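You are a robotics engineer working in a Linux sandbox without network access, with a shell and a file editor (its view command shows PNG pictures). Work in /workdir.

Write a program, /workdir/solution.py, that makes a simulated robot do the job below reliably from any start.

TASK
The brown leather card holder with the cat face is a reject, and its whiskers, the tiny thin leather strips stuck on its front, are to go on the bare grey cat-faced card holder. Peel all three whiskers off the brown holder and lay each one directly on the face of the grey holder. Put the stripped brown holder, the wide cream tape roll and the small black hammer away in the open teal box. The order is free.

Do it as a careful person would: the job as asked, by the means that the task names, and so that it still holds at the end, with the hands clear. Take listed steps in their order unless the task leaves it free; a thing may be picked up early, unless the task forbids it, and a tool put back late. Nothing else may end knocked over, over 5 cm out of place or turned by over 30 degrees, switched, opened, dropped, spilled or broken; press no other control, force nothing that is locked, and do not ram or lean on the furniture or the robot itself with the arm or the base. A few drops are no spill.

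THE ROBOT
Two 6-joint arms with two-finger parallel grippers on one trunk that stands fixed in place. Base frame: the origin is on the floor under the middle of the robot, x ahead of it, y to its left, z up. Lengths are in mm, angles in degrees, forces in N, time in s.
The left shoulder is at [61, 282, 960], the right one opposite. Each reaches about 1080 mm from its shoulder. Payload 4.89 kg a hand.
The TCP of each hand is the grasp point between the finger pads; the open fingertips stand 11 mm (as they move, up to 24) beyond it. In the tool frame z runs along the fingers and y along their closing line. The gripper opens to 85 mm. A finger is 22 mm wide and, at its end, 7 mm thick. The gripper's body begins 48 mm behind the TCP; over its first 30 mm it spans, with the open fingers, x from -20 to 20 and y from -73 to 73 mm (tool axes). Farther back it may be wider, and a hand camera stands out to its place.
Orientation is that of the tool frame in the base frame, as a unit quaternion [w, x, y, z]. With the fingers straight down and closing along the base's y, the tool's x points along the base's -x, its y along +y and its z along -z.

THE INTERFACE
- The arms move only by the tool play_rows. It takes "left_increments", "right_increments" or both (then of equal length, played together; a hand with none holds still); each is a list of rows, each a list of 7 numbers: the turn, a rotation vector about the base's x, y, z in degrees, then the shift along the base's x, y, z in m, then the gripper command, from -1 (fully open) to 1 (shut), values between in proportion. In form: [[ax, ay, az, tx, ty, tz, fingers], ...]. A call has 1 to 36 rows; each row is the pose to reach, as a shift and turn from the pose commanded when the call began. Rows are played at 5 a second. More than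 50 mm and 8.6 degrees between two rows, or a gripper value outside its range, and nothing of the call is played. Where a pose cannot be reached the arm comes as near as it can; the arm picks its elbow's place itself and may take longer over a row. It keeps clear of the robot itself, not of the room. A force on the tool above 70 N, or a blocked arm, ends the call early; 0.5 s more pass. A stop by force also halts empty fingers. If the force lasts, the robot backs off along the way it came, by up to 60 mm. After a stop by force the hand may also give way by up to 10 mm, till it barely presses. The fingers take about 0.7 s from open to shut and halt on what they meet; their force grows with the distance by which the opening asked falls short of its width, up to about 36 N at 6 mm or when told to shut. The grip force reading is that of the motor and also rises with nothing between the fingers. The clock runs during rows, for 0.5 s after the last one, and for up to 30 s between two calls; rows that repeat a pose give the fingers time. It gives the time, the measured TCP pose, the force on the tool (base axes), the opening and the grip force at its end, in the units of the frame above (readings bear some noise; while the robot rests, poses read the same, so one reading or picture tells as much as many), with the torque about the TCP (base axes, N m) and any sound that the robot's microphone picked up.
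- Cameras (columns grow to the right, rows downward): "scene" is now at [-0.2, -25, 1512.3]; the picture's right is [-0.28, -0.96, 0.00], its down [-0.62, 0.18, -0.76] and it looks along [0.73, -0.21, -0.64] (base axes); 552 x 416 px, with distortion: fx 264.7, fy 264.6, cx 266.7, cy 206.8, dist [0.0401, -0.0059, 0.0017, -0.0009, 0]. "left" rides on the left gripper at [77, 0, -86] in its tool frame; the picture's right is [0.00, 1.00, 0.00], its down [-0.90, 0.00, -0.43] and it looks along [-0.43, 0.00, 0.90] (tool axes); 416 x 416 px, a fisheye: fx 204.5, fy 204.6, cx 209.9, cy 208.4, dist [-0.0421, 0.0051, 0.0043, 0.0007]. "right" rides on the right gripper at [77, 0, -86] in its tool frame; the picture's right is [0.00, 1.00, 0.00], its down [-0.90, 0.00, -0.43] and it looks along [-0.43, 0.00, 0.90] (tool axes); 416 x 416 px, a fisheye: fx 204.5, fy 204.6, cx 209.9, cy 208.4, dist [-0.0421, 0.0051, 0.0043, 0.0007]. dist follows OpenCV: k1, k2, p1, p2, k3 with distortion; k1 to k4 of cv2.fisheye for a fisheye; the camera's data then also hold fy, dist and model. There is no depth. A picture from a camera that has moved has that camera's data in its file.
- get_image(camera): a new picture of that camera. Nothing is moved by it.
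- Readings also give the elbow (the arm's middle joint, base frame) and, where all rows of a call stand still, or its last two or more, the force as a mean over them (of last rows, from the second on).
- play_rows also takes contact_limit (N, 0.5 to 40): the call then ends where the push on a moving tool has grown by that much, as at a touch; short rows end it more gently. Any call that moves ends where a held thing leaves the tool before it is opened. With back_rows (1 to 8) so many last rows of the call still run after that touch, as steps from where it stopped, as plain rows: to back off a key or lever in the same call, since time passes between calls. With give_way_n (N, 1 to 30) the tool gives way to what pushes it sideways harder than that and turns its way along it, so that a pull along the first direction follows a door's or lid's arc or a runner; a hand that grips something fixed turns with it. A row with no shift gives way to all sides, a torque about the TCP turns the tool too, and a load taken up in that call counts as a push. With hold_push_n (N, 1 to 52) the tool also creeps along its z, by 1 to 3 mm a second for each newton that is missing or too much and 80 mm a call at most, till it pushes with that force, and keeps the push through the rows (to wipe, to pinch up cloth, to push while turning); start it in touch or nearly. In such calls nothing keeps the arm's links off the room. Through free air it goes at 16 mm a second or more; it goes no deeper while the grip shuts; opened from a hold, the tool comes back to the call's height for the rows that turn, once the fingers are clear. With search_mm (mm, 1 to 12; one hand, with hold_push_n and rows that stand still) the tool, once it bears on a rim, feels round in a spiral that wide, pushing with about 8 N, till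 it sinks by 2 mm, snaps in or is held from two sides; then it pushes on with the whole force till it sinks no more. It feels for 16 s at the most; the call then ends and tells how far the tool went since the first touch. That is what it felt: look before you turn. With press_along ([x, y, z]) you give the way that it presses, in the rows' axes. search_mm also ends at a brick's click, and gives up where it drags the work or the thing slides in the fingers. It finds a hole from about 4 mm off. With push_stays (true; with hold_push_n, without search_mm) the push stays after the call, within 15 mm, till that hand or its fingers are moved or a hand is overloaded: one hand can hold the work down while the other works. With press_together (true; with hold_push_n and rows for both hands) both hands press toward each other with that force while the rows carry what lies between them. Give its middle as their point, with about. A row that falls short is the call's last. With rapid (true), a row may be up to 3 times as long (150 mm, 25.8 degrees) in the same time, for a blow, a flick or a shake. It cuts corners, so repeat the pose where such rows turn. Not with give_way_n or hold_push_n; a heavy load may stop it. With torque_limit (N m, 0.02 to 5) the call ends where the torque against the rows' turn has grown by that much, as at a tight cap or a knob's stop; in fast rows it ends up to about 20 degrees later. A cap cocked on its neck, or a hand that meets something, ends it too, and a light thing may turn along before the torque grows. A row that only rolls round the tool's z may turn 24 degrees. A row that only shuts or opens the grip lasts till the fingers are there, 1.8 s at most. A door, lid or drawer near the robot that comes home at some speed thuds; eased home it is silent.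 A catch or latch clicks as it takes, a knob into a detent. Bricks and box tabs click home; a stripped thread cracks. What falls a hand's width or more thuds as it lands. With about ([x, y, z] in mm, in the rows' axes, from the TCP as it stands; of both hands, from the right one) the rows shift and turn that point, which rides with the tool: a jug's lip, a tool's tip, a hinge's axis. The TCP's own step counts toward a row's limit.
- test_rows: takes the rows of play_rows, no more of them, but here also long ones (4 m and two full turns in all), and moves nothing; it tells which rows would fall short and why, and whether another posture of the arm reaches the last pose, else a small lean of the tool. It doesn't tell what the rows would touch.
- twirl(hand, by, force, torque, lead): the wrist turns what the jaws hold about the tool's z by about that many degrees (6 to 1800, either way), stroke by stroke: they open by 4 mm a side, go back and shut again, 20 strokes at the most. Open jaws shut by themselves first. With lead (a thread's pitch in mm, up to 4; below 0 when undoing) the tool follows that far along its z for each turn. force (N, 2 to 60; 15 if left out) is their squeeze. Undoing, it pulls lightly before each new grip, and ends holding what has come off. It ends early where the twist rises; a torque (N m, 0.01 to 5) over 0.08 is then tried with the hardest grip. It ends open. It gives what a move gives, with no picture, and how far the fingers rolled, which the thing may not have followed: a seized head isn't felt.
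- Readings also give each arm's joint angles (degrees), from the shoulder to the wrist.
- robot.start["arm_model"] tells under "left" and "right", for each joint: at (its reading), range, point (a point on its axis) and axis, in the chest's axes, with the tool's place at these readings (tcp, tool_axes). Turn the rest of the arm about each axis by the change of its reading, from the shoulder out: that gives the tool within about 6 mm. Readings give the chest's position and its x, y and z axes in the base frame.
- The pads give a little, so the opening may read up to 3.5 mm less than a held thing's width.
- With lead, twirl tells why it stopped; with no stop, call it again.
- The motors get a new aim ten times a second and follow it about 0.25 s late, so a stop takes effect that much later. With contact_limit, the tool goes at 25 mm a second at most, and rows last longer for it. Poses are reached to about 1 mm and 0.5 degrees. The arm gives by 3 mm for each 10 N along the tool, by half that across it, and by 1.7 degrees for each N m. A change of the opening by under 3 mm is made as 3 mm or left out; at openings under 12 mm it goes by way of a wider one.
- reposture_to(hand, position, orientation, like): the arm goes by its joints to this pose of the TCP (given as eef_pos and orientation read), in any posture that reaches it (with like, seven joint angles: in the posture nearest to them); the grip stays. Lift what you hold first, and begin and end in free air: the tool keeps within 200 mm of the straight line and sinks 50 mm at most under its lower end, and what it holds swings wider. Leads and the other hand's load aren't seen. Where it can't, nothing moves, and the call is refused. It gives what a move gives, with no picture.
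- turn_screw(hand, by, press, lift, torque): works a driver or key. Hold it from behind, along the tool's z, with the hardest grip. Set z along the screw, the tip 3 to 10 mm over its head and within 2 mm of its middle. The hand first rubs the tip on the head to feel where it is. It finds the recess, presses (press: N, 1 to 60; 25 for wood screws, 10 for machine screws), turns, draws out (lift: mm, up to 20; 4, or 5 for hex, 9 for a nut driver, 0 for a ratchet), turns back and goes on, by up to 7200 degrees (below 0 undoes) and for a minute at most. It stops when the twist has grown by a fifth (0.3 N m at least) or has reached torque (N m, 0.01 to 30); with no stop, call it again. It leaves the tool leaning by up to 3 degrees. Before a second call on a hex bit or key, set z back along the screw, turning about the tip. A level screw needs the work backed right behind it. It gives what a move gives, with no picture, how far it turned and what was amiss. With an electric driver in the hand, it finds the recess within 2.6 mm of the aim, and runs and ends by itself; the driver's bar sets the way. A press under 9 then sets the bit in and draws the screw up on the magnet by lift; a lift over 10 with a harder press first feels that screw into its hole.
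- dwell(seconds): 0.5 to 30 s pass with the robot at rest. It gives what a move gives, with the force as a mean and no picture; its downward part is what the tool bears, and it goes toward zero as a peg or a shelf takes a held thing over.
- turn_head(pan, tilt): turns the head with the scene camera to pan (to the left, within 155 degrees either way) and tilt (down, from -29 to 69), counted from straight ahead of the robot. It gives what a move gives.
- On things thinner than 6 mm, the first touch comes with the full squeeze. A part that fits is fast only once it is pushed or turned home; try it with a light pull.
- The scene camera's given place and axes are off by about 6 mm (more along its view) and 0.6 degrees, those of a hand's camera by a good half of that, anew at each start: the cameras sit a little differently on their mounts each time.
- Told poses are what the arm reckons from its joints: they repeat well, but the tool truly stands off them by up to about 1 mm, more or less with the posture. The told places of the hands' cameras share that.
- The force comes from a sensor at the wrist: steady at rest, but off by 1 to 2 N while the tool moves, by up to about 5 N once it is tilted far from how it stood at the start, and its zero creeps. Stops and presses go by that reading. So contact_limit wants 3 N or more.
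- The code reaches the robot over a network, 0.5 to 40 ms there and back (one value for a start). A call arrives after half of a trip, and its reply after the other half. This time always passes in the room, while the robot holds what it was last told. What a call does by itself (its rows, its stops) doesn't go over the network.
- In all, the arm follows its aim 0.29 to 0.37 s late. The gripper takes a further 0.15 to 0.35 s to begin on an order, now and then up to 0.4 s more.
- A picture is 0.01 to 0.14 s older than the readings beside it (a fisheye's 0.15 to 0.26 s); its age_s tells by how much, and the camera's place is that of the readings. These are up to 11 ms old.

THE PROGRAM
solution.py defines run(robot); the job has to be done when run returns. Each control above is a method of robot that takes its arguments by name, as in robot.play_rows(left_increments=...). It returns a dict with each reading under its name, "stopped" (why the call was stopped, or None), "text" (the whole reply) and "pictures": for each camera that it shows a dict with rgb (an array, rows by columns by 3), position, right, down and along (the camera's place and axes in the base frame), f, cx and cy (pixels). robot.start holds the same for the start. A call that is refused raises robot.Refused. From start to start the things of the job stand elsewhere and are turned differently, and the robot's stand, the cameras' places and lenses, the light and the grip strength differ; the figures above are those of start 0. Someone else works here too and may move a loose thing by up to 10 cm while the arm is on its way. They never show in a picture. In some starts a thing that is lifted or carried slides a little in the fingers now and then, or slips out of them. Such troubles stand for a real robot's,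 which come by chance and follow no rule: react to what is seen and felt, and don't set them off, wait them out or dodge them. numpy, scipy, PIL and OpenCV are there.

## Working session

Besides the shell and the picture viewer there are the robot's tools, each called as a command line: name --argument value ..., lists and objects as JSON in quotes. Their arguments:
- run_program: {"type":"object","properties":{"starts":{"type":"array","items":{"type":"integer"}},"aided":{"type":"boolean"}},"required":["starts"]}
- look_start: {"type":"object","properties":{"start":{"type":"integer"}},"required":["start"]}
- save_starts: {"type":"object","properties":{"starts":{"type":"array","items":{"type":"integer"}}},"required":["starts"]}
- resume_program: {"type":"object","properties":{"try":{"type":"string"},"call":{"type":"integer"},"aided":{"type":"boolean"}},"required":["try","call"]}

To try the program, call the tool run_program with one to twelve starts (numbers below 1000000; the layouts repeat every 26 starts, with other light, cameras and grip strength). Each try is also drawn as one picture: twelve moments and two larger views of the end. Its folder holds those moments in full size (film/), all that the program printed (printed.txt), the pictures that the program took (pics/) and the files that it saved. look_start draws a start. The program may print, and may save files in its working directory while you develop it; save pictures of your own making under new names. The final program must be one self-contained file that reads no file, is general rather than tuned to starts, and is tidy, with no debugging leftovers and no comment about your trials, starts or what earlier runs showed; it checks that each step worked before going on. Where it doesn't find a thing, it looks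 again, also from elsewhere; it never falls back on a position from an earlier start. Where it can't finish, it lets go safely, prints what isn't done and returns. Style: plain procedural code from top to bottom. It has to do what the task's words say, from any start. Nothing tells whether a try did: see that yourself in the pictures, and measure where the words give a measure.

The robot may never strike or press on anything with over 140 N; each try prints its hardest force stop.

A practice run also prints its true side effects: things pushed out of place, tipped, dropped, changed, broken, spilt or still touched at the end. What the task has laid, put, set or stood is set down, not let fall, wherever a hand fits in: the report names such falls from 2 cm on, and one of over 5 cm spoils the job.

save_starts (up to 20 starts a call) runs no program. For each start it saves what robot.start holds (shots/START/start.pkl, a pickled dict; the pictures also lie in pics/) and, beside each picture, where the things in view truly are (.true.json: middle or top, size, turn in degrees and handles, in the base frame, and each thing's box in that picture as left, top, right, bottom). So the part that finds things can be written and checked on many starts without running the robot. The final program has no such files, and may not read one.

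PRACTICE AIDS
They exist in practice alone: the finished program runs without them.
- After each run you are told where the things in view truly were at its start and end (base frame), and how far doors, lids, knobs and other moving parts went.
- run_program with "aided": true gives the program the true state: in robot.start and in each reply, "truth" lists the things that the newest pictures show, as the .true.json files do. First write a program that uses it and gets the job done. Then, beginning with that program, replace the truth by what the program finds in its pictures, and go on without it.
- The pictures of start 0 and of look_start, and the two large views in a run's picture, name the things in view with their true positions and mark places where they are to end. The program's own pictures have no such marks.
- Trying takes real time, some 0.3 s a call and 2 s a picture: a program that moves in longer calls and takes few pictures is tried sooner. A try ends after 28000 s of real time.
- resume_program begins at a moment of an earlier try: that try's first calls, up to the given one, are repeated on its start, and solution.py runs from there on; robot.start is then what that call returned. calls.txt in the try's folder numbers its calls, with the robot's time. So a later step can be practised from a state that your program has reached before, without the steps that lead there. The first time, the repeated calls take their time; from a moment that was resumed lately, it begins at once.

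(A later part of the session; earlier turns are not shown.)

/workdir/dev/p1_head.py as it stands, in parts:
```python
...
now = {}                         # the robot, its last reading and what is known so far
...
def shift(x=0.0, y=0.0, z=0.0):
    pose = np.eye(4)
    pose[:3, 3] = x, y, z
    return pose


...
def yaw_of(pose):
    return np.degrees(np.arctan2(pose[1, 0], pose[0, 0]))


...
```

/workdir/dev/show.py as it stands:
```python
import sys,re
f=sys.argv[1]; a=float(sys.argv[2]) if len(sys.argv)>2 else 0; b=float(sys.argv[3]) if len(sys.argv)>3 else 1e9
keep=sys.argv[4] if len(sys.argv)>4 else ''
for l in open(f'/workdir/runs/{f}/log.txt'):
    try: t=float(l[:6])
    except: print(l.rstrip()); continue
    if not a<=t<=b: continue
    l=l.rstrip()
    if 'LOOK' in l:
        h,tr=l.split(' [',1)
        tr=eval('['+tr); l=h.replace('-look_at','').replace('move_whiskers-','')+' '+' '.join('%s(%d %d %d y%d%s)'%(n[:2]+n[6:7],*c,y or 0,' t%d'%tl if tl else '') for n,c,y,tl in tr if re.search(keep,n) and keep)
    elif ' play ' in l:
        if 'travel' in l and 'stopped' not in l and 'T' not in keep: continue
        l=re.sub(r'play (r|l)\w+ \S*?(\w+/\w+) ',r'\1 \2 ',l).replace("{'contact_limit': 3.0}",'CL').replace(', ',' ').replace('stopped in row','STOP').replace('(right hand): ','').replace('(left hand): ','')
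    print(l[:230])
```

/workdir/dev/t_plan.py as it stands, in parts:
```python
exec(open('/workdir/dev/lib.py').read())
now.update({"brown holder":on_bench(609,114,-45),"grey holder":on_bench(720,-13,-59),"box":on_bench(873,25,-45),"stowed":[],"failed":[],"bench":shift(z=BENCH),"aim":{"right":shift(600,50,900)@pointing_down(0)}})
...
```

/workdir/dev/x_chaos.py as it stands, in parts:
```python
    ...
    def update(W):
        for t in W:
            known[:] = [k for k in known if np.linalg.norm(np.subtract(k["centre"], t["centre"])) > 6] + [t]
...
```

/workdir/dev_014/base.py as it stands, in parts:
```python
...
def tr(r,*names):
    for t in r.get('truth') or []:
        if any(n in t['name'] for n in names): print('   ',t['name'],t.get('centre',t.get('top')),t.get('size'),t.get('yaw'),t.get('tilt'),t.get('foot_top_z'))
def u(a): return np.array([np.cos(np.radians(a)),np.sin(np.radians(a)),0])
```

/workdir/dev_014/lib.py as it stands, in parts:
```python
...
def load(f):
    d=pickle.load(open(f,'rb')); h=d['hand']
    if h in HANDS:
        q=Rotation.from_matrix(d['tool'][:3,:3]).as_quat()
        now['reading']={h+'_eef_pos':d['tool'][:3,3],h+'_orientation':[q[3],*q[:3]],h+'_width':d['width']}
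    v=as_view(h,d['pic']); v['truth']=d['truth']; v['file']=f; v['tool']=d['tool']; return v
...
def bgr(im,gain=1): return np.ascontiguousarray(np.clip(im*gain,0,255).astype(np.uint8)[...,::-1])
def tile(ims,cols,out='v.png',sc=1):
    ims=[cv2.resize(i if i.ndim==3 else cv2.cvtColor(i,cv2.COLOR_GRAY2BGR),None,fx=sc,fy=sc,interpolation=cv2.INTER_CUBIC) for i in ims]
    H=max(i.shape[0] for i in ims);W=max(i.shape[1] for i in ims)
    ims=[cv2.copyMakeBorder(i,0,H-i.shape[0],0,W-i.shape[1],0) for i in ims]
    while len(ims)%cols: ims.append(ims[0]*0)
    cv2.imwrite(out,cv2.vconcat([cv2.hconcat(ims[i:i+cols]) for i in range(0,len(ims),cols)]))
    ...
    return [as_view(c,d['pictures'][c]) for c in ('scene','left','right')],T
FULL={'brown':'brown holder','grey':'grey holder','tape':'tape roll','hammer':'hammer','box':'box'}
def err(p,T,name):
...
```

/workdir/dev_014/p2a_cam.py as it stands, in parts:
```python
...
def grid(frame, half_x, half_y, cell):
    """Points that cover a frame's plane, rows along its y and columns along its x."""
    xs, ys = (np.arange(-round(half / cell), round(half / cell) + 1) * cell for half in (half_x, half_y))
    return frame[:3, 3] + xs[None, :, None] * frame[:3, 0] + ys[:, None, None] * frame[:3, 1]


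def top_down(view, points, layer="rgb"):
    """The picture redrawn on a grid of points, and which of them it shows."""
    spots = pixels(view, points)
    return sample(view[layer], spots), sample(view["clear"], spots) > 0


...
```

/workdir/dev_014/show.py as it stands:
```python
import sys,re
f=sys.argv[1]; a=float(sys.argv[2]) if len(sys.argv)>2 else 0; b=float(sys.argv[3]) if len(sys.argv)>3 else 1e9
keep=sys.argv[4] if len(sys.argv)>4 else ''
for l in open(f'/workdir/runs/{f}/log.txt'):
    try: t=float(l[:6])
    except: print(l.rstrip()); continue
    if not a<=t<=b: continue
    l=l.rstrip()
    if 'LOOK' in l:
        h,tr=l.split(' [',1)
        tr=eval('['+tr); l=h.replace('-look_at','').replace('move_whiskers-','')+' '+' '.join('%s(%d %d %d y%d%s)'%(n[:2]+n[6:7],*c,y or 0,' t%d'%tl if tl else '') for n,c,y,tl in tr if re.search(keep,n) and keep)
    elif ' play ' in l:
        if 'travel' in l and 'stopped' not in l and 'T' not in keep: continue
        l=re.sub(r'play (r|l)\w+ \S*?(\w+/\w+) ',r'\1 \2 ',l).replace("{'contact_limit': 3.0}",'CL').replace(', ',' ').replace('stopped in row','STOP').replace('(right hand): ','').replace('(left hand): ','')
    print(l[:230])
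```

run_program --starts '[1,2,5,6,9,14]' --aided true

```text
start 1: the program ran to its end; ended at 291 s after 141 calls; force stops 0; side effects: none; picture: runs/015_start1/film.png
truly, at the start (base frame, mm): cat card holder middle [650.0, -155.0, 753.0], turned -59.0 degrees; brown cat holder middle [538.0, -27.0, 753.0], turned -45.0 degrees; double-sided tape roll middle [703.0, 1.0, 762.0], turned -45.0 degrees; small hammer middle [850.0, -360.0, 758.0], turned -78.0 degrees; leather offcut middle [428.0, 97.0, 752.0], turned -45.0 degrees; leather offcut middle [416.0, 79.0, 752.0], turned -45.0 degrees; folded leather liner sheet middle [614.0, 237.0, 759.0], its own corners [[375.0, 262.0, 758.0], [377.0, 259.0, 757.0], [593.0, 475.0, 757.0], [591.0, 477.0, 759.0]], 52% lying open; leather offcut middle [412.0, 95.0, 752.0], turned -45.0 degrees; folded faux leather middle [626.0, 232.0, 758.0], its own corners [[494.0, 151.0, 761.0], [376.0, 258.0, 754.0], [593.0, 475.0, 755.0], [590.0, 477.0, 761.0]], 59% lying open; faux leather sheet middle [624.0, 236.0, 753.0], its own corners [[391.0, 267.0, 753.0], [651.0, -5.0, 753.0], [858.0, 210.0, 753.0], [596.0, 472.0, 753.0]], 100% lying open; faux leather sheet middle [625.0, 234.0, 751.0], its own corners [[392.0, 267.0, 751.0], [651.0, -9.0, 751.0], [859.0, 208.0, 751.0], [596.0, 472.0, 751.0]], 100% lying open; leather offcut middle [392.0, 82.0, 750.0], turned -45.0 degrees; leather offcut middle [386.0, 138.0, 751.0], turned -45.0 degrees; leather offcut middle [375.0, 103.0, 751.0], turned -45.0 degrees; thread wisp middle [353.0, 110.0, 750.0], turned -45.0 degrees; tape liner scrap middle [355.0, 119.0, 752.0], turned -45.0 degrees
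truly, at the end (base frame, mm): crooked brown whisker middle [662.0, -83.0, 760.0], turned 117.0 degrees; cat card holder middle [650.0, -155.0, 753.0], turned -59.0 degrees; brown whisker middle [621.0, -124.0, 763.0], turned 77.0 degrees; brown whisker middle [642.0, -132.0, 762.0], turned -89.0 degrees; brown cat holder middle [635.0, -102.0, 757.0], turned 69.0 degrees; double-sided tape roll middle [703.0, 1.0, 762.0], turned -45.0 degrees; small hammer middle [850.0, -360.0, 758.0], turned -78.0 degrees; brown nose middle [642.0, -105.0, 759.0], turned 69.0 degrees; gift box middle [803.0, -117.0, 798.0], turned -45.0 degrees; table drawer middle [704.0, -177.0, 651.0], slid to 0.0 (shut 0.0, open 280.0); tape liner scrap middle [771.0, -268.0, 750.0], turned -25.0 degrees; leather offcut middle [428.0, 97.0, 752.0], turned -45.0 degrees; leather offcut middle [416.0, 79.0, 752.0], turned -45.0 degrees; leather offcut middle [412.0, 95.0, 752.0], turned -45.0 degrees; leather patch middle [926.0, -59.0, 756.0], turned -30.0 degrees; leather sliver middle [383.0, 38.0, 750.0], turned -45.0 degrees
truly, parts that move: table drawer slides from 0 (shut) to 280 (open) mm: 0 at the start, 0 to 0 on the way, 0 at the end
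0 B(-25 2 y-22) t0 cost 11 TROUBLE the whisker is not between the fingers
1 B(-25 4 y-22) t0 cost 18 TROUBLE the whisker is not between the fingers
2 B(-25 -17 y22) t0 cost 8 TROUBLE the whisker is not between the fingers
3 B(-27 -0 y-35) t41 cost 8 x-6 tilt24 w3.5 held w3.5 TROUBLE stopped in row 7 (right hand): the held thing left
4 B(-27 -1 y-39) t41 cost 7 x-8 tilt24 w3.2 held w3.2 w3.2
5 B(-26 2 y-21) t41 cost 10 x-7 tilt24 w3.2 held w3.2 w3.2
6 B(-28 5 y9) t41 cost 13 TROUBLE the whisker is not between the fingers
7 B(-25 -17 y22) t0 cost 7 TROUBLE the whisker is not between the fingers
8 B(-28 8 y22) t41 cost 12 x3 tilt24 w3.2 held w3.2 w3.2

start 2: the program ran to its end; ended at 254 s after 126 calls; force stops 0; side effects: none; picture: runs/015_start2/film.png
truly, at the start (base frame, mm): cat card holder middle [685.0, -119.0, 753.0], turned -59.0 degrees; brown cat holder middle [574.0, 8.0, 753.0], turned -45.0 degrees; double-sided tape roll middle [738.0, 37.0, 762.0], turned -45.0 degrees; small hammer middle [823.0, -289.0, 758.0], turned -149.0 degrees; leather offcut middle [463.0, 132.0, 752.0], turned -45.0 degrees; leather offcut middle [447.0, 130.0, 752.0], turned -45.0 degrees; leather offcut middle [422.0, 174.0, 751.0], turned -45.0 degrees; leather offcut middle [451.0, 114.0, 752.0], turned -45.0 degrees; folded leather liner sheet middle [649.0, 272.0, 759.0], its own corners [[411.0, 298.0, 758.0], [413.0, 294.0, 757.0], [628.0, 510.0, 757.0], [626.0, 513.0, 759.0]], 52% lying open; leather offcut middle [410.0, 138.0, 751.0], turned -45.0 degrees; leather offcut middle [428.0, 117.0, 750.0], turned -45.0 degrees; leather offcut middle [388.0, 165.0, 751.0], turned -45.0 degrees; tape liner scrap middle [390.0, 155.0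, 752.0], turned -45.0 degrees; folded faux leather middle [662.0, 267.0, 758.0], its own corners [[529.0, 187.0, 761.0], [411.0, 293.0, 754.0], [628.0, 510.0, 755.0], [626.0, 513.0, 761.0]], 59% lying open; thread wisp middle [389.0, 145.0, 750.0], turned -45.0 degrees; faux leather sheet middle [659.0, 271.0, 753.0], its own corners [[427.0, 302.0, 753.0], [687.0, 30.0, 753.0], [893.0, 245.0, 753.0], [631.0, 507.0, 753.0]], 100% lying open
truly, at the end (base frame, mm): crooked brown whisker middle [585.0, -22.0, 756.0], turned 4.0 degrees; cat card holder middle [686.0, -122.0, 753.0], turned -59.0 degrees; brown whisker middle [661.0, -76.0, 754.0], turned -53.0 degrees; brown cat holder middle [578.0, 10.0, 753.0], turned -44.0 degrees; double-sided tape roll middle [738.0, 37.0, 762.0], turned -45.0 degrees; small hammer middle [823.0, -289.0, 758.0], turned -149.0 degrees; leather nose middle [680.0, -126.0, 755.0], turned -59.0 degrees; brown nose middle [573.0, 5.0, 755.0], turned -44.0 degrees; gift box middle [838.0, -81.0, 798.0], turned -45.0 degrees; table drawer middle [739.0, -141.0, 651.0], slid to 0.0 (shut 0.0, open 280.0); leather patch middle [961.0, -24.0, 756.0], turned -30.0 degrees; leather thread caddy middle [964.0, -160.0, 781.0], turned -45.0 degrees; leather offcut middle [451.0, 114.0, 752.0], turned -45.0 degrees; leather offcut middle [463.0, 132.0, 752.0], turned -45.0 degrees; leather offcut middle [447.0, 130.0, 752.0], turned -45.0 degrees; leather offcut middle [428.0, 117.0, 750.0], turned -45.0 degrees
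truly, parts that move: table drawer slides from 0 (shut) to 280 (open) mm: 0 at the start, 0 to 0 on the way, 0 at the end
0 B(-25 3 y-22) t0 cost 13 TROUBLE the whisker is not between the fingers
1 B(-25 -17 y22) t0 cost 0 x9 tilt0 w3.2 held w3.2 w3.2
2 B(-25 3 y-22) t0 cost 12 TROUBLE the whisker is not between the fingers
3 B(-25 0 y-25) t0 cost 11 TROUBLE the whisker is not between the fingers
4 B(-24 5 y-24) t126 cost 11 x11 tilt0 w2.0 held w2.0 w2.0
5 B(138 -11 y2) t126 cost 8 TROUBLE the whisker is not between the fingers
6 B(138 -8 y3) t0 cost 16 TROUBLE the whisker is not between the fingers
7 B(138 -8 y5) t0 cost 21 TROUBLE the whisker is not between the fingers
8 B(140 -8 y5) t0 cost 25 TROUBLE the whisker is not between the fingers

start 5: the program ran to its end; ended at 251 s after 123 calls; force stops 0; side effects: none; picture: runs/015_start5/film.png
truly, at the start (base frame, mm): cat card holder middle [756.0, -49.0, 753.0], turned -59.0 degrees; brown cat holder middle [645.0, 79.0, 753.0], turned -45.0 degrees; double-sided tape roll middle [809.0, 108.0, 762.0], turned -45.0 degrees; small hammer middle [941.0, -238.0, 758.0], turned 177.0 degrees; folded leather liner sheet middle [720.0, 343.0, 759.0], its own corners [[481.0, 368.0, 758.0], [483.0, 365.0, 757.0], [699.0, 581.0, 757.0], [697.0, 583.0, 759.0]], 52% lying open; folded faux leather middle [732.0, 338.0, 758.0], its own corners [[600.0, 258.0, 761.0], [482.0, 364.0, 754.0], [699.0, 581.0, 755.0], [697.0, 583.0, 761.0]], 59% lying open; faux leather sheet middle [730.0, 342.0, 753.0], its own corners [[498.0, 373.0, 753.0], [757.0, 101.0, 753.0], [964.0, 316.0, 753.0], [702.0, 578.0, 753.0]], 100% lying open; faux leather sheet middle [731.0, 341.0, 751.0], its own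 corners [[498.0, 374.0, 751.0], [757.0, 97.0, 751.0], [966.0, 314.0, 751.0], [702.0, 578.0, 751.0]], 100% lying open; leather offcut middle [534.0, 203.0, 752.0], turned -45.0 degrees; leather offcut middle [518.0, 201.0, 752.0], turned -45.0 degrees; leather offcut middle [493.0, 244.0, 751.0], turned -45.0 degrees; leather offcut middle [522.0, 185.0, 752.0], turned -45.0 degrees; leather offcut middle [498.0, 188.0, 750.0], turned -45.0 degrees; leather offcut middle [481.0, 209.0, 751.0], turned -45.0 degrees; leather offcut middle [459.0, 236.0, 751.0], turned -45.0 degrees; tape liner scrap middle [461.0, 225.0, 752.0], turned -45.0 degrees
truly, at the end (base frame, mm): crooked brown whisker middle [666.0, 79.0, 756.0], turned 47.0 degrees; cat card holder middle [756.0, -49.0, 753.0], turned -59.0 degrees; brown whisker middle [631.0, 115.0, 756.0], turned -64.0 degrees; brown whisker middle [622.0, 100.0, 756.0], turned 165.0 degrees; brown cat holder middle [653.0, 99.0, 753.0], turned -41.0 degrees; double-sided tape roll middle [809.0, 108.0, 762.0], turned -45.0 degrees; small hammer middle [941.0, -238.0, 758.0], turned 177.0 degrees; brown nose middle [648.0, 93.0, 755.0], turned -41.0 degrees; leather nose middle [749.0, -53.0, 755.0], turned -59.0 degrees; tape liner scrap middle [539.0, 183.0, 751.0], turned -44.0 degrees; leather offcut middle [522.0, 185.0, 752.0], turned -45.0 degrees; leather offcut middle [534.0, 203.0, 752.0], turned -45.0 degrees; leather sliver middle [517.0, 188.0, 755.0], turned -45.0 degrees; leather offcut middle [537.0, 214.0, 751.0], turned -45.0 degrees; leather offcut middle [518.0, 201.0, 752.0], turned -45.0 degrees; leather sliver middle [489.0, 144.0, 750.0], turned -45.0 degrees
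truly, parts that move: table drawer slides from 0 (shut) to 280 (open) mm: 0 at the start, 0 to 0 on the way, 0 at the end
0 B(-25 1 y-22) t0 cost 9 TROUBLE stopped in row 4 (right hand): the held thing left
1 B(-25 1 y-25) t0 cost 9 TROUBLE the whisker is not between the fingers
2 B(-26 1 y-26) t0 cost 8 TROUBLE the whisker is not between the fingers
3 B(-26 1 y-27) t0 cost 11 TROUBLE the whisker is not between the fingers
4 B(-25 -17 y25) t0 cost 10 TROUBLE the whisker is not between the fingers
5 B(27 -18 y48) t0 cost 7 TROUBLE the whisker is not between the fingers
6 B(26 -19 y48) t0 cost 0 x9 tilt0 w3.1 held w3.1 w3.1
7 B(22 -6 y-90) t0 cost 7 TROUBLE the whisker is not between the fingers
8 B(22 -5 y89) t0 cost 7 TROUBLE the whisker is not between the fingers

start 6: the program ran to its end; ended at 221 s after 114 calls; force stops 0; side effects: none; picture: runs/015_start6/film.png
truly, at the start (base frame, mm): cat card holder middle [756.0, -119.0, 753.0], turned -59.0 degrees; brown cat holder middle [645.0, 8.0, 753.0], turned -45.0 degrees; double-sided tape roll middle [809.0, 37.0, 762.0], turned -45.0 degrees; small hammer middle [986.0, -358.0, 758.0], turned -120.0 degrees; leather offcut middle [534.0, 132.0, 752.0], turned -45.0 degrees; leather offcut middle [518.0, 130.0, 752.0], turned -45.0 degrees; leather offcut middle [522.0, 114.0, 752.0], turned -45.0 degrees; leather offcut middle [493.0, 174.0, 751.0], turned -45.0 degrees; leather offcut middle [498.0, 117.0, 750.0], turned -45.0 degrees; leather offcut middle [481.0, 138.0, 751.0], turned -45.0 degrees; tape liner scrap middle [461.0, 155.0, 752.0], turned -45.0 degrees; thread wisp middle [459.0, 145.0, 750.0], turned -45.0 degrees; folded leather liner sheet middle [720.0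, 272.0, 759.0], its own corners [[481.0, 298.0, 758.0], [483.0, 294.0, 757.0], [699.0, 510.0, 757.0], [697.0, 513.0, 759.0]], 52% lying open
truly, at the end (base frame, mm): cat card holder middle [756.0, -119.0, 753.0], turned -59.0 degrees; brown whisker middle [648.0, 37.0, 756.0], turned -69.0 degrees; brown cat holder middle [665.0, 19.0, 753.0], turned -42.0 degrees; double-sided tape roll middle [809.0, 37.0, 762.0], turned -45.0 degrees; small hammer middle [986.0, -358.0, 758.0], turned -120.0 degrees; tape liner scrap middle [539.0, 112.0, 751.0], turned -44.0 degrees; leather offcut middle [522.0, 114.0, 752.0], turned -45.0 degrees; leather offcut middle [534.0, 132.0, 752.0], turned -45.0 degrees; leather sliver middle [517.0, 117.0, 755.0], turned -45.0 degrees; leather offcut middle [537.0, 143.0, 751.0], turned -45.0 degrees; leather offcut middle [518.0, 130.0, 752.0], turned -45.0 degrees; leather sliver middle [489.0, 73.0, 750.0], turned -45.0 degrees; leather sliver middle [484.0, 80.0, 751.0], turned -45.0 degrees; leather sliver middle [485.0, 81.0, 750.0], turned -45.0 degrees; leather offcut middle [498.0, 117.0, 750.0], turned -45.0 degrees; tape liner scrap middle [509.0, 150.0, 752.0], turned -45.0 degrees
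truly, parts that move: table drawer slides from 0 (shut) to 280 (open) mm: 0 at the start, 0 to 0 on the way, 0 at the end
0 B(27 -18 y48) t0 cost 7 TROUBLE the whisker is not between the fingers
1 B(27 -18 y52) t0 cost 7 TROUBLE the whisker is not between the fingers
2 B(-25 3 y-22) t0 cost 12 TROUBLE the whisker is not between the fingers
3 B(-25 3 y-25) t0 cost 17 TROUBLE the whisker is not between the fingers
4 B(-25 2 y-27) t0 cost 10 TROUBLE the whisker is not between the fingers
5 B(-25 3 y-26) t0 cost 18 TROUBLE the whisker is not between the fingers
6 B(-25 3 y-27) t0 cost 11 TROUBLE the whisker is not between the fingers
7 B(-25 -18 y22) t0 cost 0 TROUBLE the whisker is not between the fingers
8 B(-25 2 y-26) t0 cost 10 TROUBLE the whisker is not between the fingers

start 9: the program ran to its end; ended at 225 s after 122 calls; force stops 0; side effects: none; picture: runs/015_start9/film.png
truly, at the start (base frame, mm): cat card holder middle [650.0, -84.0, 753.0], turned -59.0 degrees; brown cat holder middle [538.0, 44.0, 753.0], turned -45.0 degrees; double-sided tape roll middle [703.0, 72.0, 762.0], turned -45.0 degrees; small hammer middle [819.0, -269.0, 758.0], turned -147.0 degrees; leather offcut middle [431.0, 178.0, 751.0], turned -45.0 degrees; folded leather liner sheet middle [613.0, 307.0, 759.0], its own corners [[375.0, 333.0, 758.0], [377.0, 330.0, 757.0], [593.0, 546.0, 757.0], [590.0, 548.0, 759.0]], 52% lying open; leather offcut middle [428.0, 168.0, 752.0], turned -45.0 degrees; folded faux leather middle [626.0, 303.0, 758.0], its own corners [[494.0, 222.0, 761.0], [376.0, 328.0, 754.0], [593.0, 546.0, 755.0], [590.0, 548.0, 761.0]], 59% lying open; leather offcut middle [412.0, 166.0, 752.0], turned -45.0 degrees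; leather offcut middle [416.0, 150.0, 752.0], turned -45.0 degrees; leather offcut middle [386.0, 209.0, 751.0], turned -45.0 degrees; faux leather sheet middle [624.0, 307.0, 753.0], its own corners [[391.0, 338.0, 753.0], [651.0, 65.0, 753.0], [857.0, 281.0, 753.0], [596.0, 543.0, 753.0]], 100% lying open; faux leather sheet middle [625.0, 305.0, 751.0], its own corners [[392.0, 338.0, 751.0], [651.0, 61.0, 751.0], [859.0, 279.0, 751.0], [596.0, 543.0, 751.0]], 100% lying open; leather offcut middle [392.0, 152.0, 750.0], turned -45.0 degrees; leather offcut middle [375.0, 174.0, 751.0], turned -45.0 degrees; tape liner scrap middle [368.0, 178.0, 752.0], turned -44.0 degrees
truly, at the end (base frame, mm): crooked brown whisker middle [691.0, -56.0, 761.0], turned 57.0 degrees; cat card holder middle [648.0, -85.0, 753.0], turned -58.0 degrees; brown cat holder middle [662.0, -42.0, 758.0], turned 9.0 degrees; double-sided tape roll middle [703.0, 72.0, 762.0], turned -45.0 degrees; small hammer middle [819.0, -269.0, 758.0], turned -147.0 degrees; brown nose middle [663.0, -49.0, 760.0], turned 9.0 degrees; gift box middle [806.0, -45.0, 798.0], turned -45.0 degrees; table drawer middle [704.0, -106.0, 651.0], slid to 0.0 (shut 0.0, open 280.0); thread spool middle [922.0, -114.0, 774.0], turned -77.0 degrees; leather offcut middle [416.0, 150.0, 752.0], turned -45.0 degrees; leather offcut middle [428.0, 168.0, 752.0], turned -45.0 degrees; leather patch middle [926.0, 12.0, 756.0], turned -30.0 degrees; six-prong pricking iron middle [925.0, -152.0, 768.0], turned 41.0 degrees; leather offcut middle [412.0, 166.0, 752.0], turned -45.0 degrees; leather thread caddy middle [929.0, -124.0, 781.0], turned -45.0 degrees; leather offcut middle [392.0, 152.0, 750.0],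 turned -45.0 degrees
truly, parts that move: table drawer slides from 0 (shut) to 280 (open) mm: 0 at the start, 0 to 0 on the way, 0 at the end
0 B(-25 2 y-22) t0 cost 11 TROUBLE the whisker is not between the fingers
1 B(-25 -17 y22) t0 cost 9 TROUBLE the whisker is not between the fingers
2 B(-26 -13 y23) t0 cost 19 TROUBLE the whisker is not between the fingers
3 B(-27 -1 y-30) t10 cost 0 x9 tilt0 w3.1 held w3.1 w3.1
4 B(-28 -1 y-24) t11 cost 4 TROUBLE the whisker is not between the fingers
5 B(-28 -1 y-23) t10 cost 7 TROUBLE the whisker is not between the fingers
6 B(-27 -1 y-23) t10 cost 7 TROUBLE the whisker is not between the fingers
7 B(-27 -1 y-24) t10 cost 15 TROUBLE the whisker is not between the fingers
8 B(-28 -1 y-24) t10 cost 15 TROUBLE the whisker is not between the fingers

start 14: the program ran to its end; ended at 259 s after 128 calls; force stops 0; side effects: none; picture: runs/015_start14/film.png
truly, at the start (base frame, mm): cat card holder middle [614.0, -119.0, 753.0], turned -59.0 degrees; brown cat holder middle [503.0, 8.0, 753.0], turned -45.0 degrees; double-sided tape roll middle [667.0, 37.0, 762.0], turned -45.0 degrees; small hammer middle [804.0, -304.0, 758.0], turned -129.0 degrees; folded leather liner sheet middle [578.0, 272.0, 759.0], its own corners [[340.0, 298.0, 758.0], [342.0, 294.0, 757.0], [558.0, 510.0, 757.0], [555.0, 513.0, 759.0]], 52% lying open; folded faux leather middle [591.0, 267.0, 758.0], its own corners [[459.0, 187.0, 761.0], [341.0, 293.0, 754.0], [558.0, 510.0, 755.0], [555.0, 513.0, 761.0]], 59% lying open; faux leather sheet middle [589.0, 271.0, 753.0], its own corners [[356.0, 302.0, 753.0], [616.0, 30.0, 753.0], [822.0, 245.0, 753.0], [561.0, 507.0, 753.0]], 100% lying open; faux leather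 sheet middle [589.0, 270.0, 751.0], its own corners [[357.0, 303.0, 751.0], [616.0, 26.0, 751.0], [824.0, 244.0, 751.0], [561.0, 507.0, 751.0]], 100% lying open; leather offcut middle [395.0, 143.0, 751.0], turned -45.0 degrees; leather offcut middle [392.0, 132.0, 752.0], turned -45.0 degrees; leather offcut middle [376.0, 130.0, 752.0], turned -45.0 degrees; leather offcut middle [381.0, 114.0, 752.0], turned -45.0 degrees; leather offcut middle [351.0, 174.0, 751.0], turned -45.0 degrees; leather offcut middle [357.0, 117.0, 750.0], turned -45.0 degrees; leather sliver middle [347.0, 129.0, 751.0], turned -45.0 degrees; gift box middle [767.0, -81.0, 798.0], turned -45.0 degrees
truly, at the end (base frame, mm): crooked brown whisker middle [486.0, -42.0, 752.0], turned 25.0 degrees; cat card holder middle [615.0, -119.0, 753.0], turned -59.0 degrees; brown whisker middle [501.0, 40.0, 756.0], turned -69.0 degrees; brown whisker middle [487.0, 27.0, 756.0], turned 155.0 degrees; brown cat holder middle [516.0, 20.0, 753.0], turned -47.0 degrees; double-sided tape roll middle [667.0, 37.0, 762.0], turned -45.0 degrees; small hammer middle [804.0, -304.0, 758.0], turned -129.0 degrees; leather nose middle [608.0, -123.0, 755.0], turned -59.0 degrees; tape liner scrap middle [397.0, 112.0, 751.0], turned -44.0 degrees; leather sliver middle [348.0, 73.0, 750.0], turned -45.0 degrees; leather sliver middle [343.0, 80.0, 751.0], turned -45.0 degrees; leather sliver middle [343.0, 81.0, 750.0], turned -45.0 degrees; leather offcut middle [381.0, 114.0, 752.0], turned -45.0 degrees; leather sliver middle [375.0, 117.0, 755.0], turned -45.0 degrees; leather offcut middle [392.0, 132.0, 752.0], turned -45.0 degrees; leather offcut middle [357.0, 117.0, 750.0], turned -45.0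 degrees
truly, parts that move: table drawer slides from 0 (shut) to 280 (open) mm: 0 at the start, 0 to 0 on the way, 0 at the end
0 B(-25 3 y-22) t0 cost 13 TROUBLE the whisker is not between the fingers
1 B(-25 -18 y22) t0 cost 7 TROUBLE the whisker is not between the fingers
2 B(27 -18 y48) t0 cost 0 x-9 tilt0 w2.4 held w2.4 w2.4
3 B(-77 -53 y-25) t0 cost 0 x9 tilt0 w3.1 held w3.1 w3.1
4 B(127 -35 y76) t151 cost 0 x9 tilt0 w2.4 held w2.4 w2.4
5 B(24 -64 y70) t0 cost 7 TROUBLE the whisker is not between the fingers
6 B(25 -64 y72) t0 cost 0 TROUBLE stopped in row 5 (right hand): the held thing left
7 B(25 -64 y72) t0 cost 9 TROUBLE the whisker is not between the fingers
8 B(25 -64 y72) t0 cost 9 TROUBLE the whisker is not between the fingers
```

```bash
cd /workdir; python3 dev/show.py 015_start6 30 75 'whi' | grep -v "still\|calibr\|spot" | cut -c1-190; echo; python3 dev/show.py 015_start6 180 200 'whi' | grep -v "still\|calibr\|spot" | cut -c1-190; echo;  python3 dev/show.py 015_start14 180 260 'whi' | grep -v "still\|calibr\|spot\|press" | cut -c1-190
```

```text
  35.4 LOOK 06_get_bearings-locate-follow brw(628 28 756 y-67) brw(615 14 756 y157)
  42.4 r take_whisker/touch 11 CL [649.3 -24.0 781.1] goal [649.4 -24.1 772.8] tilt 24 F [0.1 0.1 1.0] T [-0.04 -0.03 -0.02] w 14.5 STOP 8 the force on the tool changed
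  44.0 r take_whisker/press 5 {'hold_push_n': 3.5} [649.9 -24.2 781.0] goal [649.3 -24.0 781.1] tilt 24 F [-0.4 0.2 2.6] T [-0.04 -0.08 -0.02] w 14.5
  46.3 r take_whisker/set_fingers 6  [649.9 -24.2 780.9] goal [649.9 -24.2 781.0] tilt 24 F [-0.1 1.0 4.5] T [-0.07 -0.04 -0.05] w 7.6
  48.0 r take_whisker/press 5 {'hold_push_n': 3.5} [649.9 -24.1 781.0] goal [649.9 -24.2 781.0] tilt 24 F [0.2 0.2 3.1] T [-0.03 0.01 -0.03] w 7.6
  50.4 r take_whisker/set_fingers 6  [649.7 -24.2 780.8] goal [649.9 -24.1 781.0] tilt 24 F [-0.3 0.2 3.6] T [-0.03 -0.06 -0.03] w 0.0
  52.7 play right set_fingers 6  [649.7 -23.8 781.3] goal [649.9 -24.1 781.0] tilt 24 F [-0.2 1.1 3.7] T [0.04 -0.04 -0.03] w 13.2
  53.7 play right  2  [649.8 -24.1 838.7] goal [649.9 -24.1 841.0] tilt 24 F [-0.6 -0.1 -0.4] T [0.01 -0.12 -0.05] w 12.8
  60.5 r take_whisker/touch 11 CL [649.9 -17.0 781.3] goal [649.4 -17.2 772.8] tilt 24 F [-0.3 0.8 1.0] T [-0.13 -0.01 -0.07] w 14.5 STOP 7 the force on the tool changed
  62.1 r take_whisker/press 5 {'hold_push_n': 3.5} [650.2 -17.1 781.1] goal [649.9 -17.0 781.3] tilt 24 F [-2.0 1.1 4.8] T [-0.13 0.07 -0.07] w 14.5
  64.4 r take_whisker/set_fingers 6  [650.4 -16.8 781.1] goal [650.2 -17.1 781.1] tilt 24 F [-0.4 0.5 4.4] T [-0.09 -0.04 -0.06] w 7.6
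  66.1 r take_whisker/press 5 {'hold_push_n': 3.5} [650.4 -16.8 781.2] goal [650.2 -17.1 781.1] tilt 24 F [0.2 0.4 2.8] T [-0.08 0.01 -0.06] w 7.6
  68.1 r take_whisker/set_fingers 6  [650.0 -16.6 781.4] goal [650.4 -16.8 781.2] tilt 24 F [0.0 1.0 3.0] T [-0.05 -0.01 -0.05] w 0.0
  70.4 play right set_fingers 6  [649.7 -17.1 781.5] goal [650.4 -16.8 781.2] tilt 24 F [0.0 1.6 4.5] T [-0.12 -0.05 -0.07] w 12.8
  71.6 play right  2  [650.0 -17.9 839.6] goal [650.4 -16.8 841.2] tilt 24 F [-0.7 0.3 -0.2] T [-0.03 -0.13 -0.06] w 12.8

 180.8 play right  2  [636.3 26.5 838.7] goal [636.3 26.6 840.9] tilt 24 F [0.7 0.2 0.3] T [0.01 0.09 0.0] w 12.8
 190.9 r take_whisker/touch 11 CL [618.1 23.4 778.5] goal [617.7 22.9 770.5] tilt 0 F [0.5 0.0 0.7] T [-0.01 0.06 0.0] w 14.1 STOP 7 the force on the tool changed
 192.5 r take_whisker/press 5 {'hold_push_n': 3.5} [618.2 23.5 778.4] goal [618.1 23.4 778.5] tilt 0 F [0.3 -0.5 2.8] T [0.03 0.07 0.0] w 13.7
 194.6 r take_whisker/set_fingers 6  [618.0 23.1 778.4] goal [618.2 23.5 778.4] tilt 0 F [0.3 0.8 2.8] T [-0.02 0.0 0.01] w 7.6
 196.3 r take_whisker/press 5 {'hold_push_n': 3.5} [618.0 23.1 778.4] goal [618.2 23.5 778.4] tilt 0 F [0.3 -0.2 2.9] T [0.03 0.04 0.01] w 8.0
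 198.5 r take_whisker/set_fingers 6  [617.9 23.0 778.0] goal [618.0 23.1 778.4] tilt 0 F [-0.4 -0.1 4.5] T [-0.01 0.04 0.01] w 0.0

 183.6 r take_whisker/touch 11 CL [484.1 -41.5 776.5] goal [484.6 -41.6 768.8] tilt 24 F [-0.3 -0.6 1.3] T [0.06 0.0 0.01] w 13.7 STOP 8 the force on the tool changed
 187.5 r take_whisker/set_fingers 6  [484.5 -42.0 776.5] goal [484.5 -41.7 776.5] tilt 24 F [-0.2 -1.9 3.8] T [0.06 0.06 0.04] w 7.6
 191.4 r take_whisker/set_fingers 6  [484.5 -41.4 776.4] goal [484.7 -41.4 776.6] tilt 24 F [-0.7 -0.9 4.0] T [0.1 0.03 0.02] w 0.0
 193.7 play right set_fingers 6  [484.2 -41.1 776.6] goal [484.7 -41.4 776.6] tilt 24 F [-0.5 -0.4 5.1] T [0.1 0.15 0.04] w 12.8
 194.8 play right  2  [484.9 -41.9 835.5] goal [484.7 -41.4 836.6] tilt 24 F [-0.5 -1.2 0.5] T [0.11 0.0 0.0] w 12.8
 202.0 r take_whisker/touch 11 CL [494.2 -38.5 774.2] goal [494.2 -38.2 766.5] tilt 0 F [0.0 0.2 1.2] T [-0.01 -0.05 0.02] w 14.4 STOP 8 the force on the tool changed
 210.3 r take_whisker/set_fingers 6  [494.2 -38.4 774.1] goal [494.2 -38.5 774.1] tilt 0 F [-0.5 0.1 3.2] T [-0.02 -0.01 0.03] w 6.8
 214.5 r take_whisker/set_fingers 6  [494.0 -37.6 774.5] goal [494.2 -38.4 774.1] tilt 0 F [-0.6 1.2 4.7] T [0.01 0.02 -0.02] w 3.1
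 215.9 play right take_whisker 6  [494.1 -38.5 782.3] goal [494.2 -38.4 784.1] tilt 0 F [-0.3 -0.6 0.3] T [0.07 -0.06 -0.02] w 0.0 STOP 5 the held thing left the tool;
 218.1 play right set_fingers 6  [494.1 -38.5 782.3] goal [494.1 -38.5 782.3] tilt 0 F [-0.2 -0.8 0.1] T [0.1 -0.03 -0.02] w 12.8
 219.2 play right  2  [494.1 -38.6 842.3] goal [494.1 -38.5 842.3] tilt 0 F [-0.2 -0.1 0.0] T [-0.01 -0.02 0.0] w 12.8
 227.6 r take_whisker/touch 11 CL [490.4 -40.3 776.7] goal [490.1 -40.1 768.8] tilt 24 F [0.7 0.9 1.0] T [-0.1 -0.02 0.09] w 13.9 STOP 8 the force on the tool changed
 231.7 r take_whisker/set_fingers 6  [490.0 -41.0 776.8] goal [490.0 -40.0 776.6] tilt 24 F [1.5 0.4 3.4] T [-0.09 -0.03 0.07] w 7.9
 235.7 r take_whisker/set_fingers 6  [490.1 -40.6 776.9] goal [490.0 -41.0 776.8] tilt 24 F [0.6 1.3 3.4] T [-0.05 -0.07 0.09] w 0.0
 237.9 play right set_fingers 6  [490.4 -40.7 776.8] goal [490.0 -41.0 776.8] tilt 24 F [0.8 -0.3 3.4] T [-0.11 -0.04 0.08] w 12.8
 239.0 play right  2  [489.4 -40.2 836.3] goal [490.0 -41.0 836.8] tilt 24 F [0.4 -0.4 0.2] T [0.07 -0.02 0.0] w 12.8
 246.9 r take_whisker/touch 11 CL [477.9 -44.9 774.3] goal [477.8 -45.8 766.5] tilt 0 F [-0.4 -0.5 1.1] T [0.05 -0.04 0.02] w 14.4 STOP 8 the force on the tool changed
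 250.8 r take_whisker/set_fingers 6  [477.8 -44.4 774.3] goal [477.9 -44.9 774.3] tilt 0 F [-1.1 -0.2 5.8] T [0.1 0.02 0.01] w 6.8
 255.0 r take_whisker/set_fingers 6  [477.9 -45.1 774.8] goal [477.7 -44.7 774.3] tilt 0 F [-0.6 -0.5 6.9] T [0.02 -0.02 0.02] w 0.0
 258.1 play right set_fingers 6  [478.2 -45.0 775.7] goal [477.7 -44.7 774.3] tilt 0 F [0.0 -0.4 0.6] T [0.05 -0.01 0.01] w 12.8
 259.1 play right  2  [477.7 -45.3 832.4] goal [477.7 -44.7 834.3] tilt 0 F [-0.3 -0.4 0.1] T [0.04 -0.04 -0.01] w 12.8
```

```bash
cd /workdir; cat > dev/t_crop.py <<'EOF'
exec(open('/workdir/dev/lib.py').read())
ims=[]
run=sys.argv[1]
for f in sorted(glob.glob(f'runs/{run}/*top.pkl'))[int(sys.argv[2]):]:
    d=pickle.load(open(f,'rb')); now.update(d['now']); v=load(f)
    rgb,seen=top_down(v,grid(now['brown holder']@shift(0,-25,3),60,55,0.33))
    im=bgr(rgb[::-1],1.3); cv2.putText(im,os.path.basename(f)[:2],(2,14),0,0.5,(0,0,255),1); ims.append(im)
    B=np.linalg.inv(now['brown holder'])
    print(os.path.basename(f)[:2],yaw_of(now['brown holder']).round(),now['brown holder'][:2,3],[(t['name'][:2],t['centre'],t['yaw'],t['tilt'],t['foot_top_z']) for t in d['truth'] if 'whisk' in t['name']])
tile(ims,4,out=sys.argv[3])
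EOF
python3 dev/t_crop.py 015_start14 5 v.png;  python3 dev/t_crop.py 015_start6 6 v2.png; python3 -c "
import cv2
a,b=cv2.imread('v.png'),cv2.imread('v2.png'); cv2.imwrite('v.png',cv2.vconcat([a,b]))"
```

```text
15 -47.0 [516.  20.] [('cr', [486.0, -41.0, 752.0], 23.0, 0, [750.0, 753.0]), ('br', [501.0, 40.0, 756.0], -69.0, 0, [754.0, 758.0]), ('br', [487.0, 27.0, 756.0], 155.0, 0, [754.0, 758.0])]
16 -47.0 [516.  20.] [('cr', [486.0, -42.0, 752.0], 25.0, 0, [750.0, 753.0]), ('br', [501.0, 40.0, 756.0], -69.0, 0, [754.0, 758.0]), ('br', [487.0, 27.0, 756.0], 155.0, 0, [754.0, 758.0])]
17 -47.0 [516.  20.] [('cr', [486.0, -42.0, 752.0], 25.0, 0, [750.0, 753.0]), ('br', [501.0, 40.0, 756.0], -69.0, 0, [754.0, 758.0]), ('br', [487.0, 27.0, 756.0], 155.0, 0, [754.0, 758.0])]
18 -47.0 [516.  20.] [('cr', [486.0, -42.0, 752.0], 25.0, 0, [750.0, 753.0]), ('br', [501.0, 40.0, 756.0], -69.0, 0, [754.0, 758.0]), ('br', [487.0, 27.0, 756.0], 155.0, 0, [754.0, 758.0])]
13 -43.0 [651.  11.] [('cr', [658.0, -21.0, 756.0], 9.0, 0, [754.0, 757.0]), ('br', [635.0, 30.0, 756.0], -70.0, 0, [754.0, 757.0]), ('br', [621.0, 16.0, 756.0], 159.0, 0, [754.0, 758.0])]
14 -43.0 [658.  15.] [('cr', [666.0, -17.0, 756.0], 9.0, 0, [754.0, 757.0]), ('br', [642.0, 34.0, 756.0], -69.0, 0, [754.0, 757.0]), ('br', [628.0, 19.0, 756.0], 159.0, 0, [754.0, 758.0])]
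15 -43.0 [659.  15.] [('cr', [666.0, -17.0, 756.0], 9.0, 0, [754.0, 757.0]), ('br', [642.0, 34.0, 756.0], -69.0, 0, [754.0, 757.0])]
```

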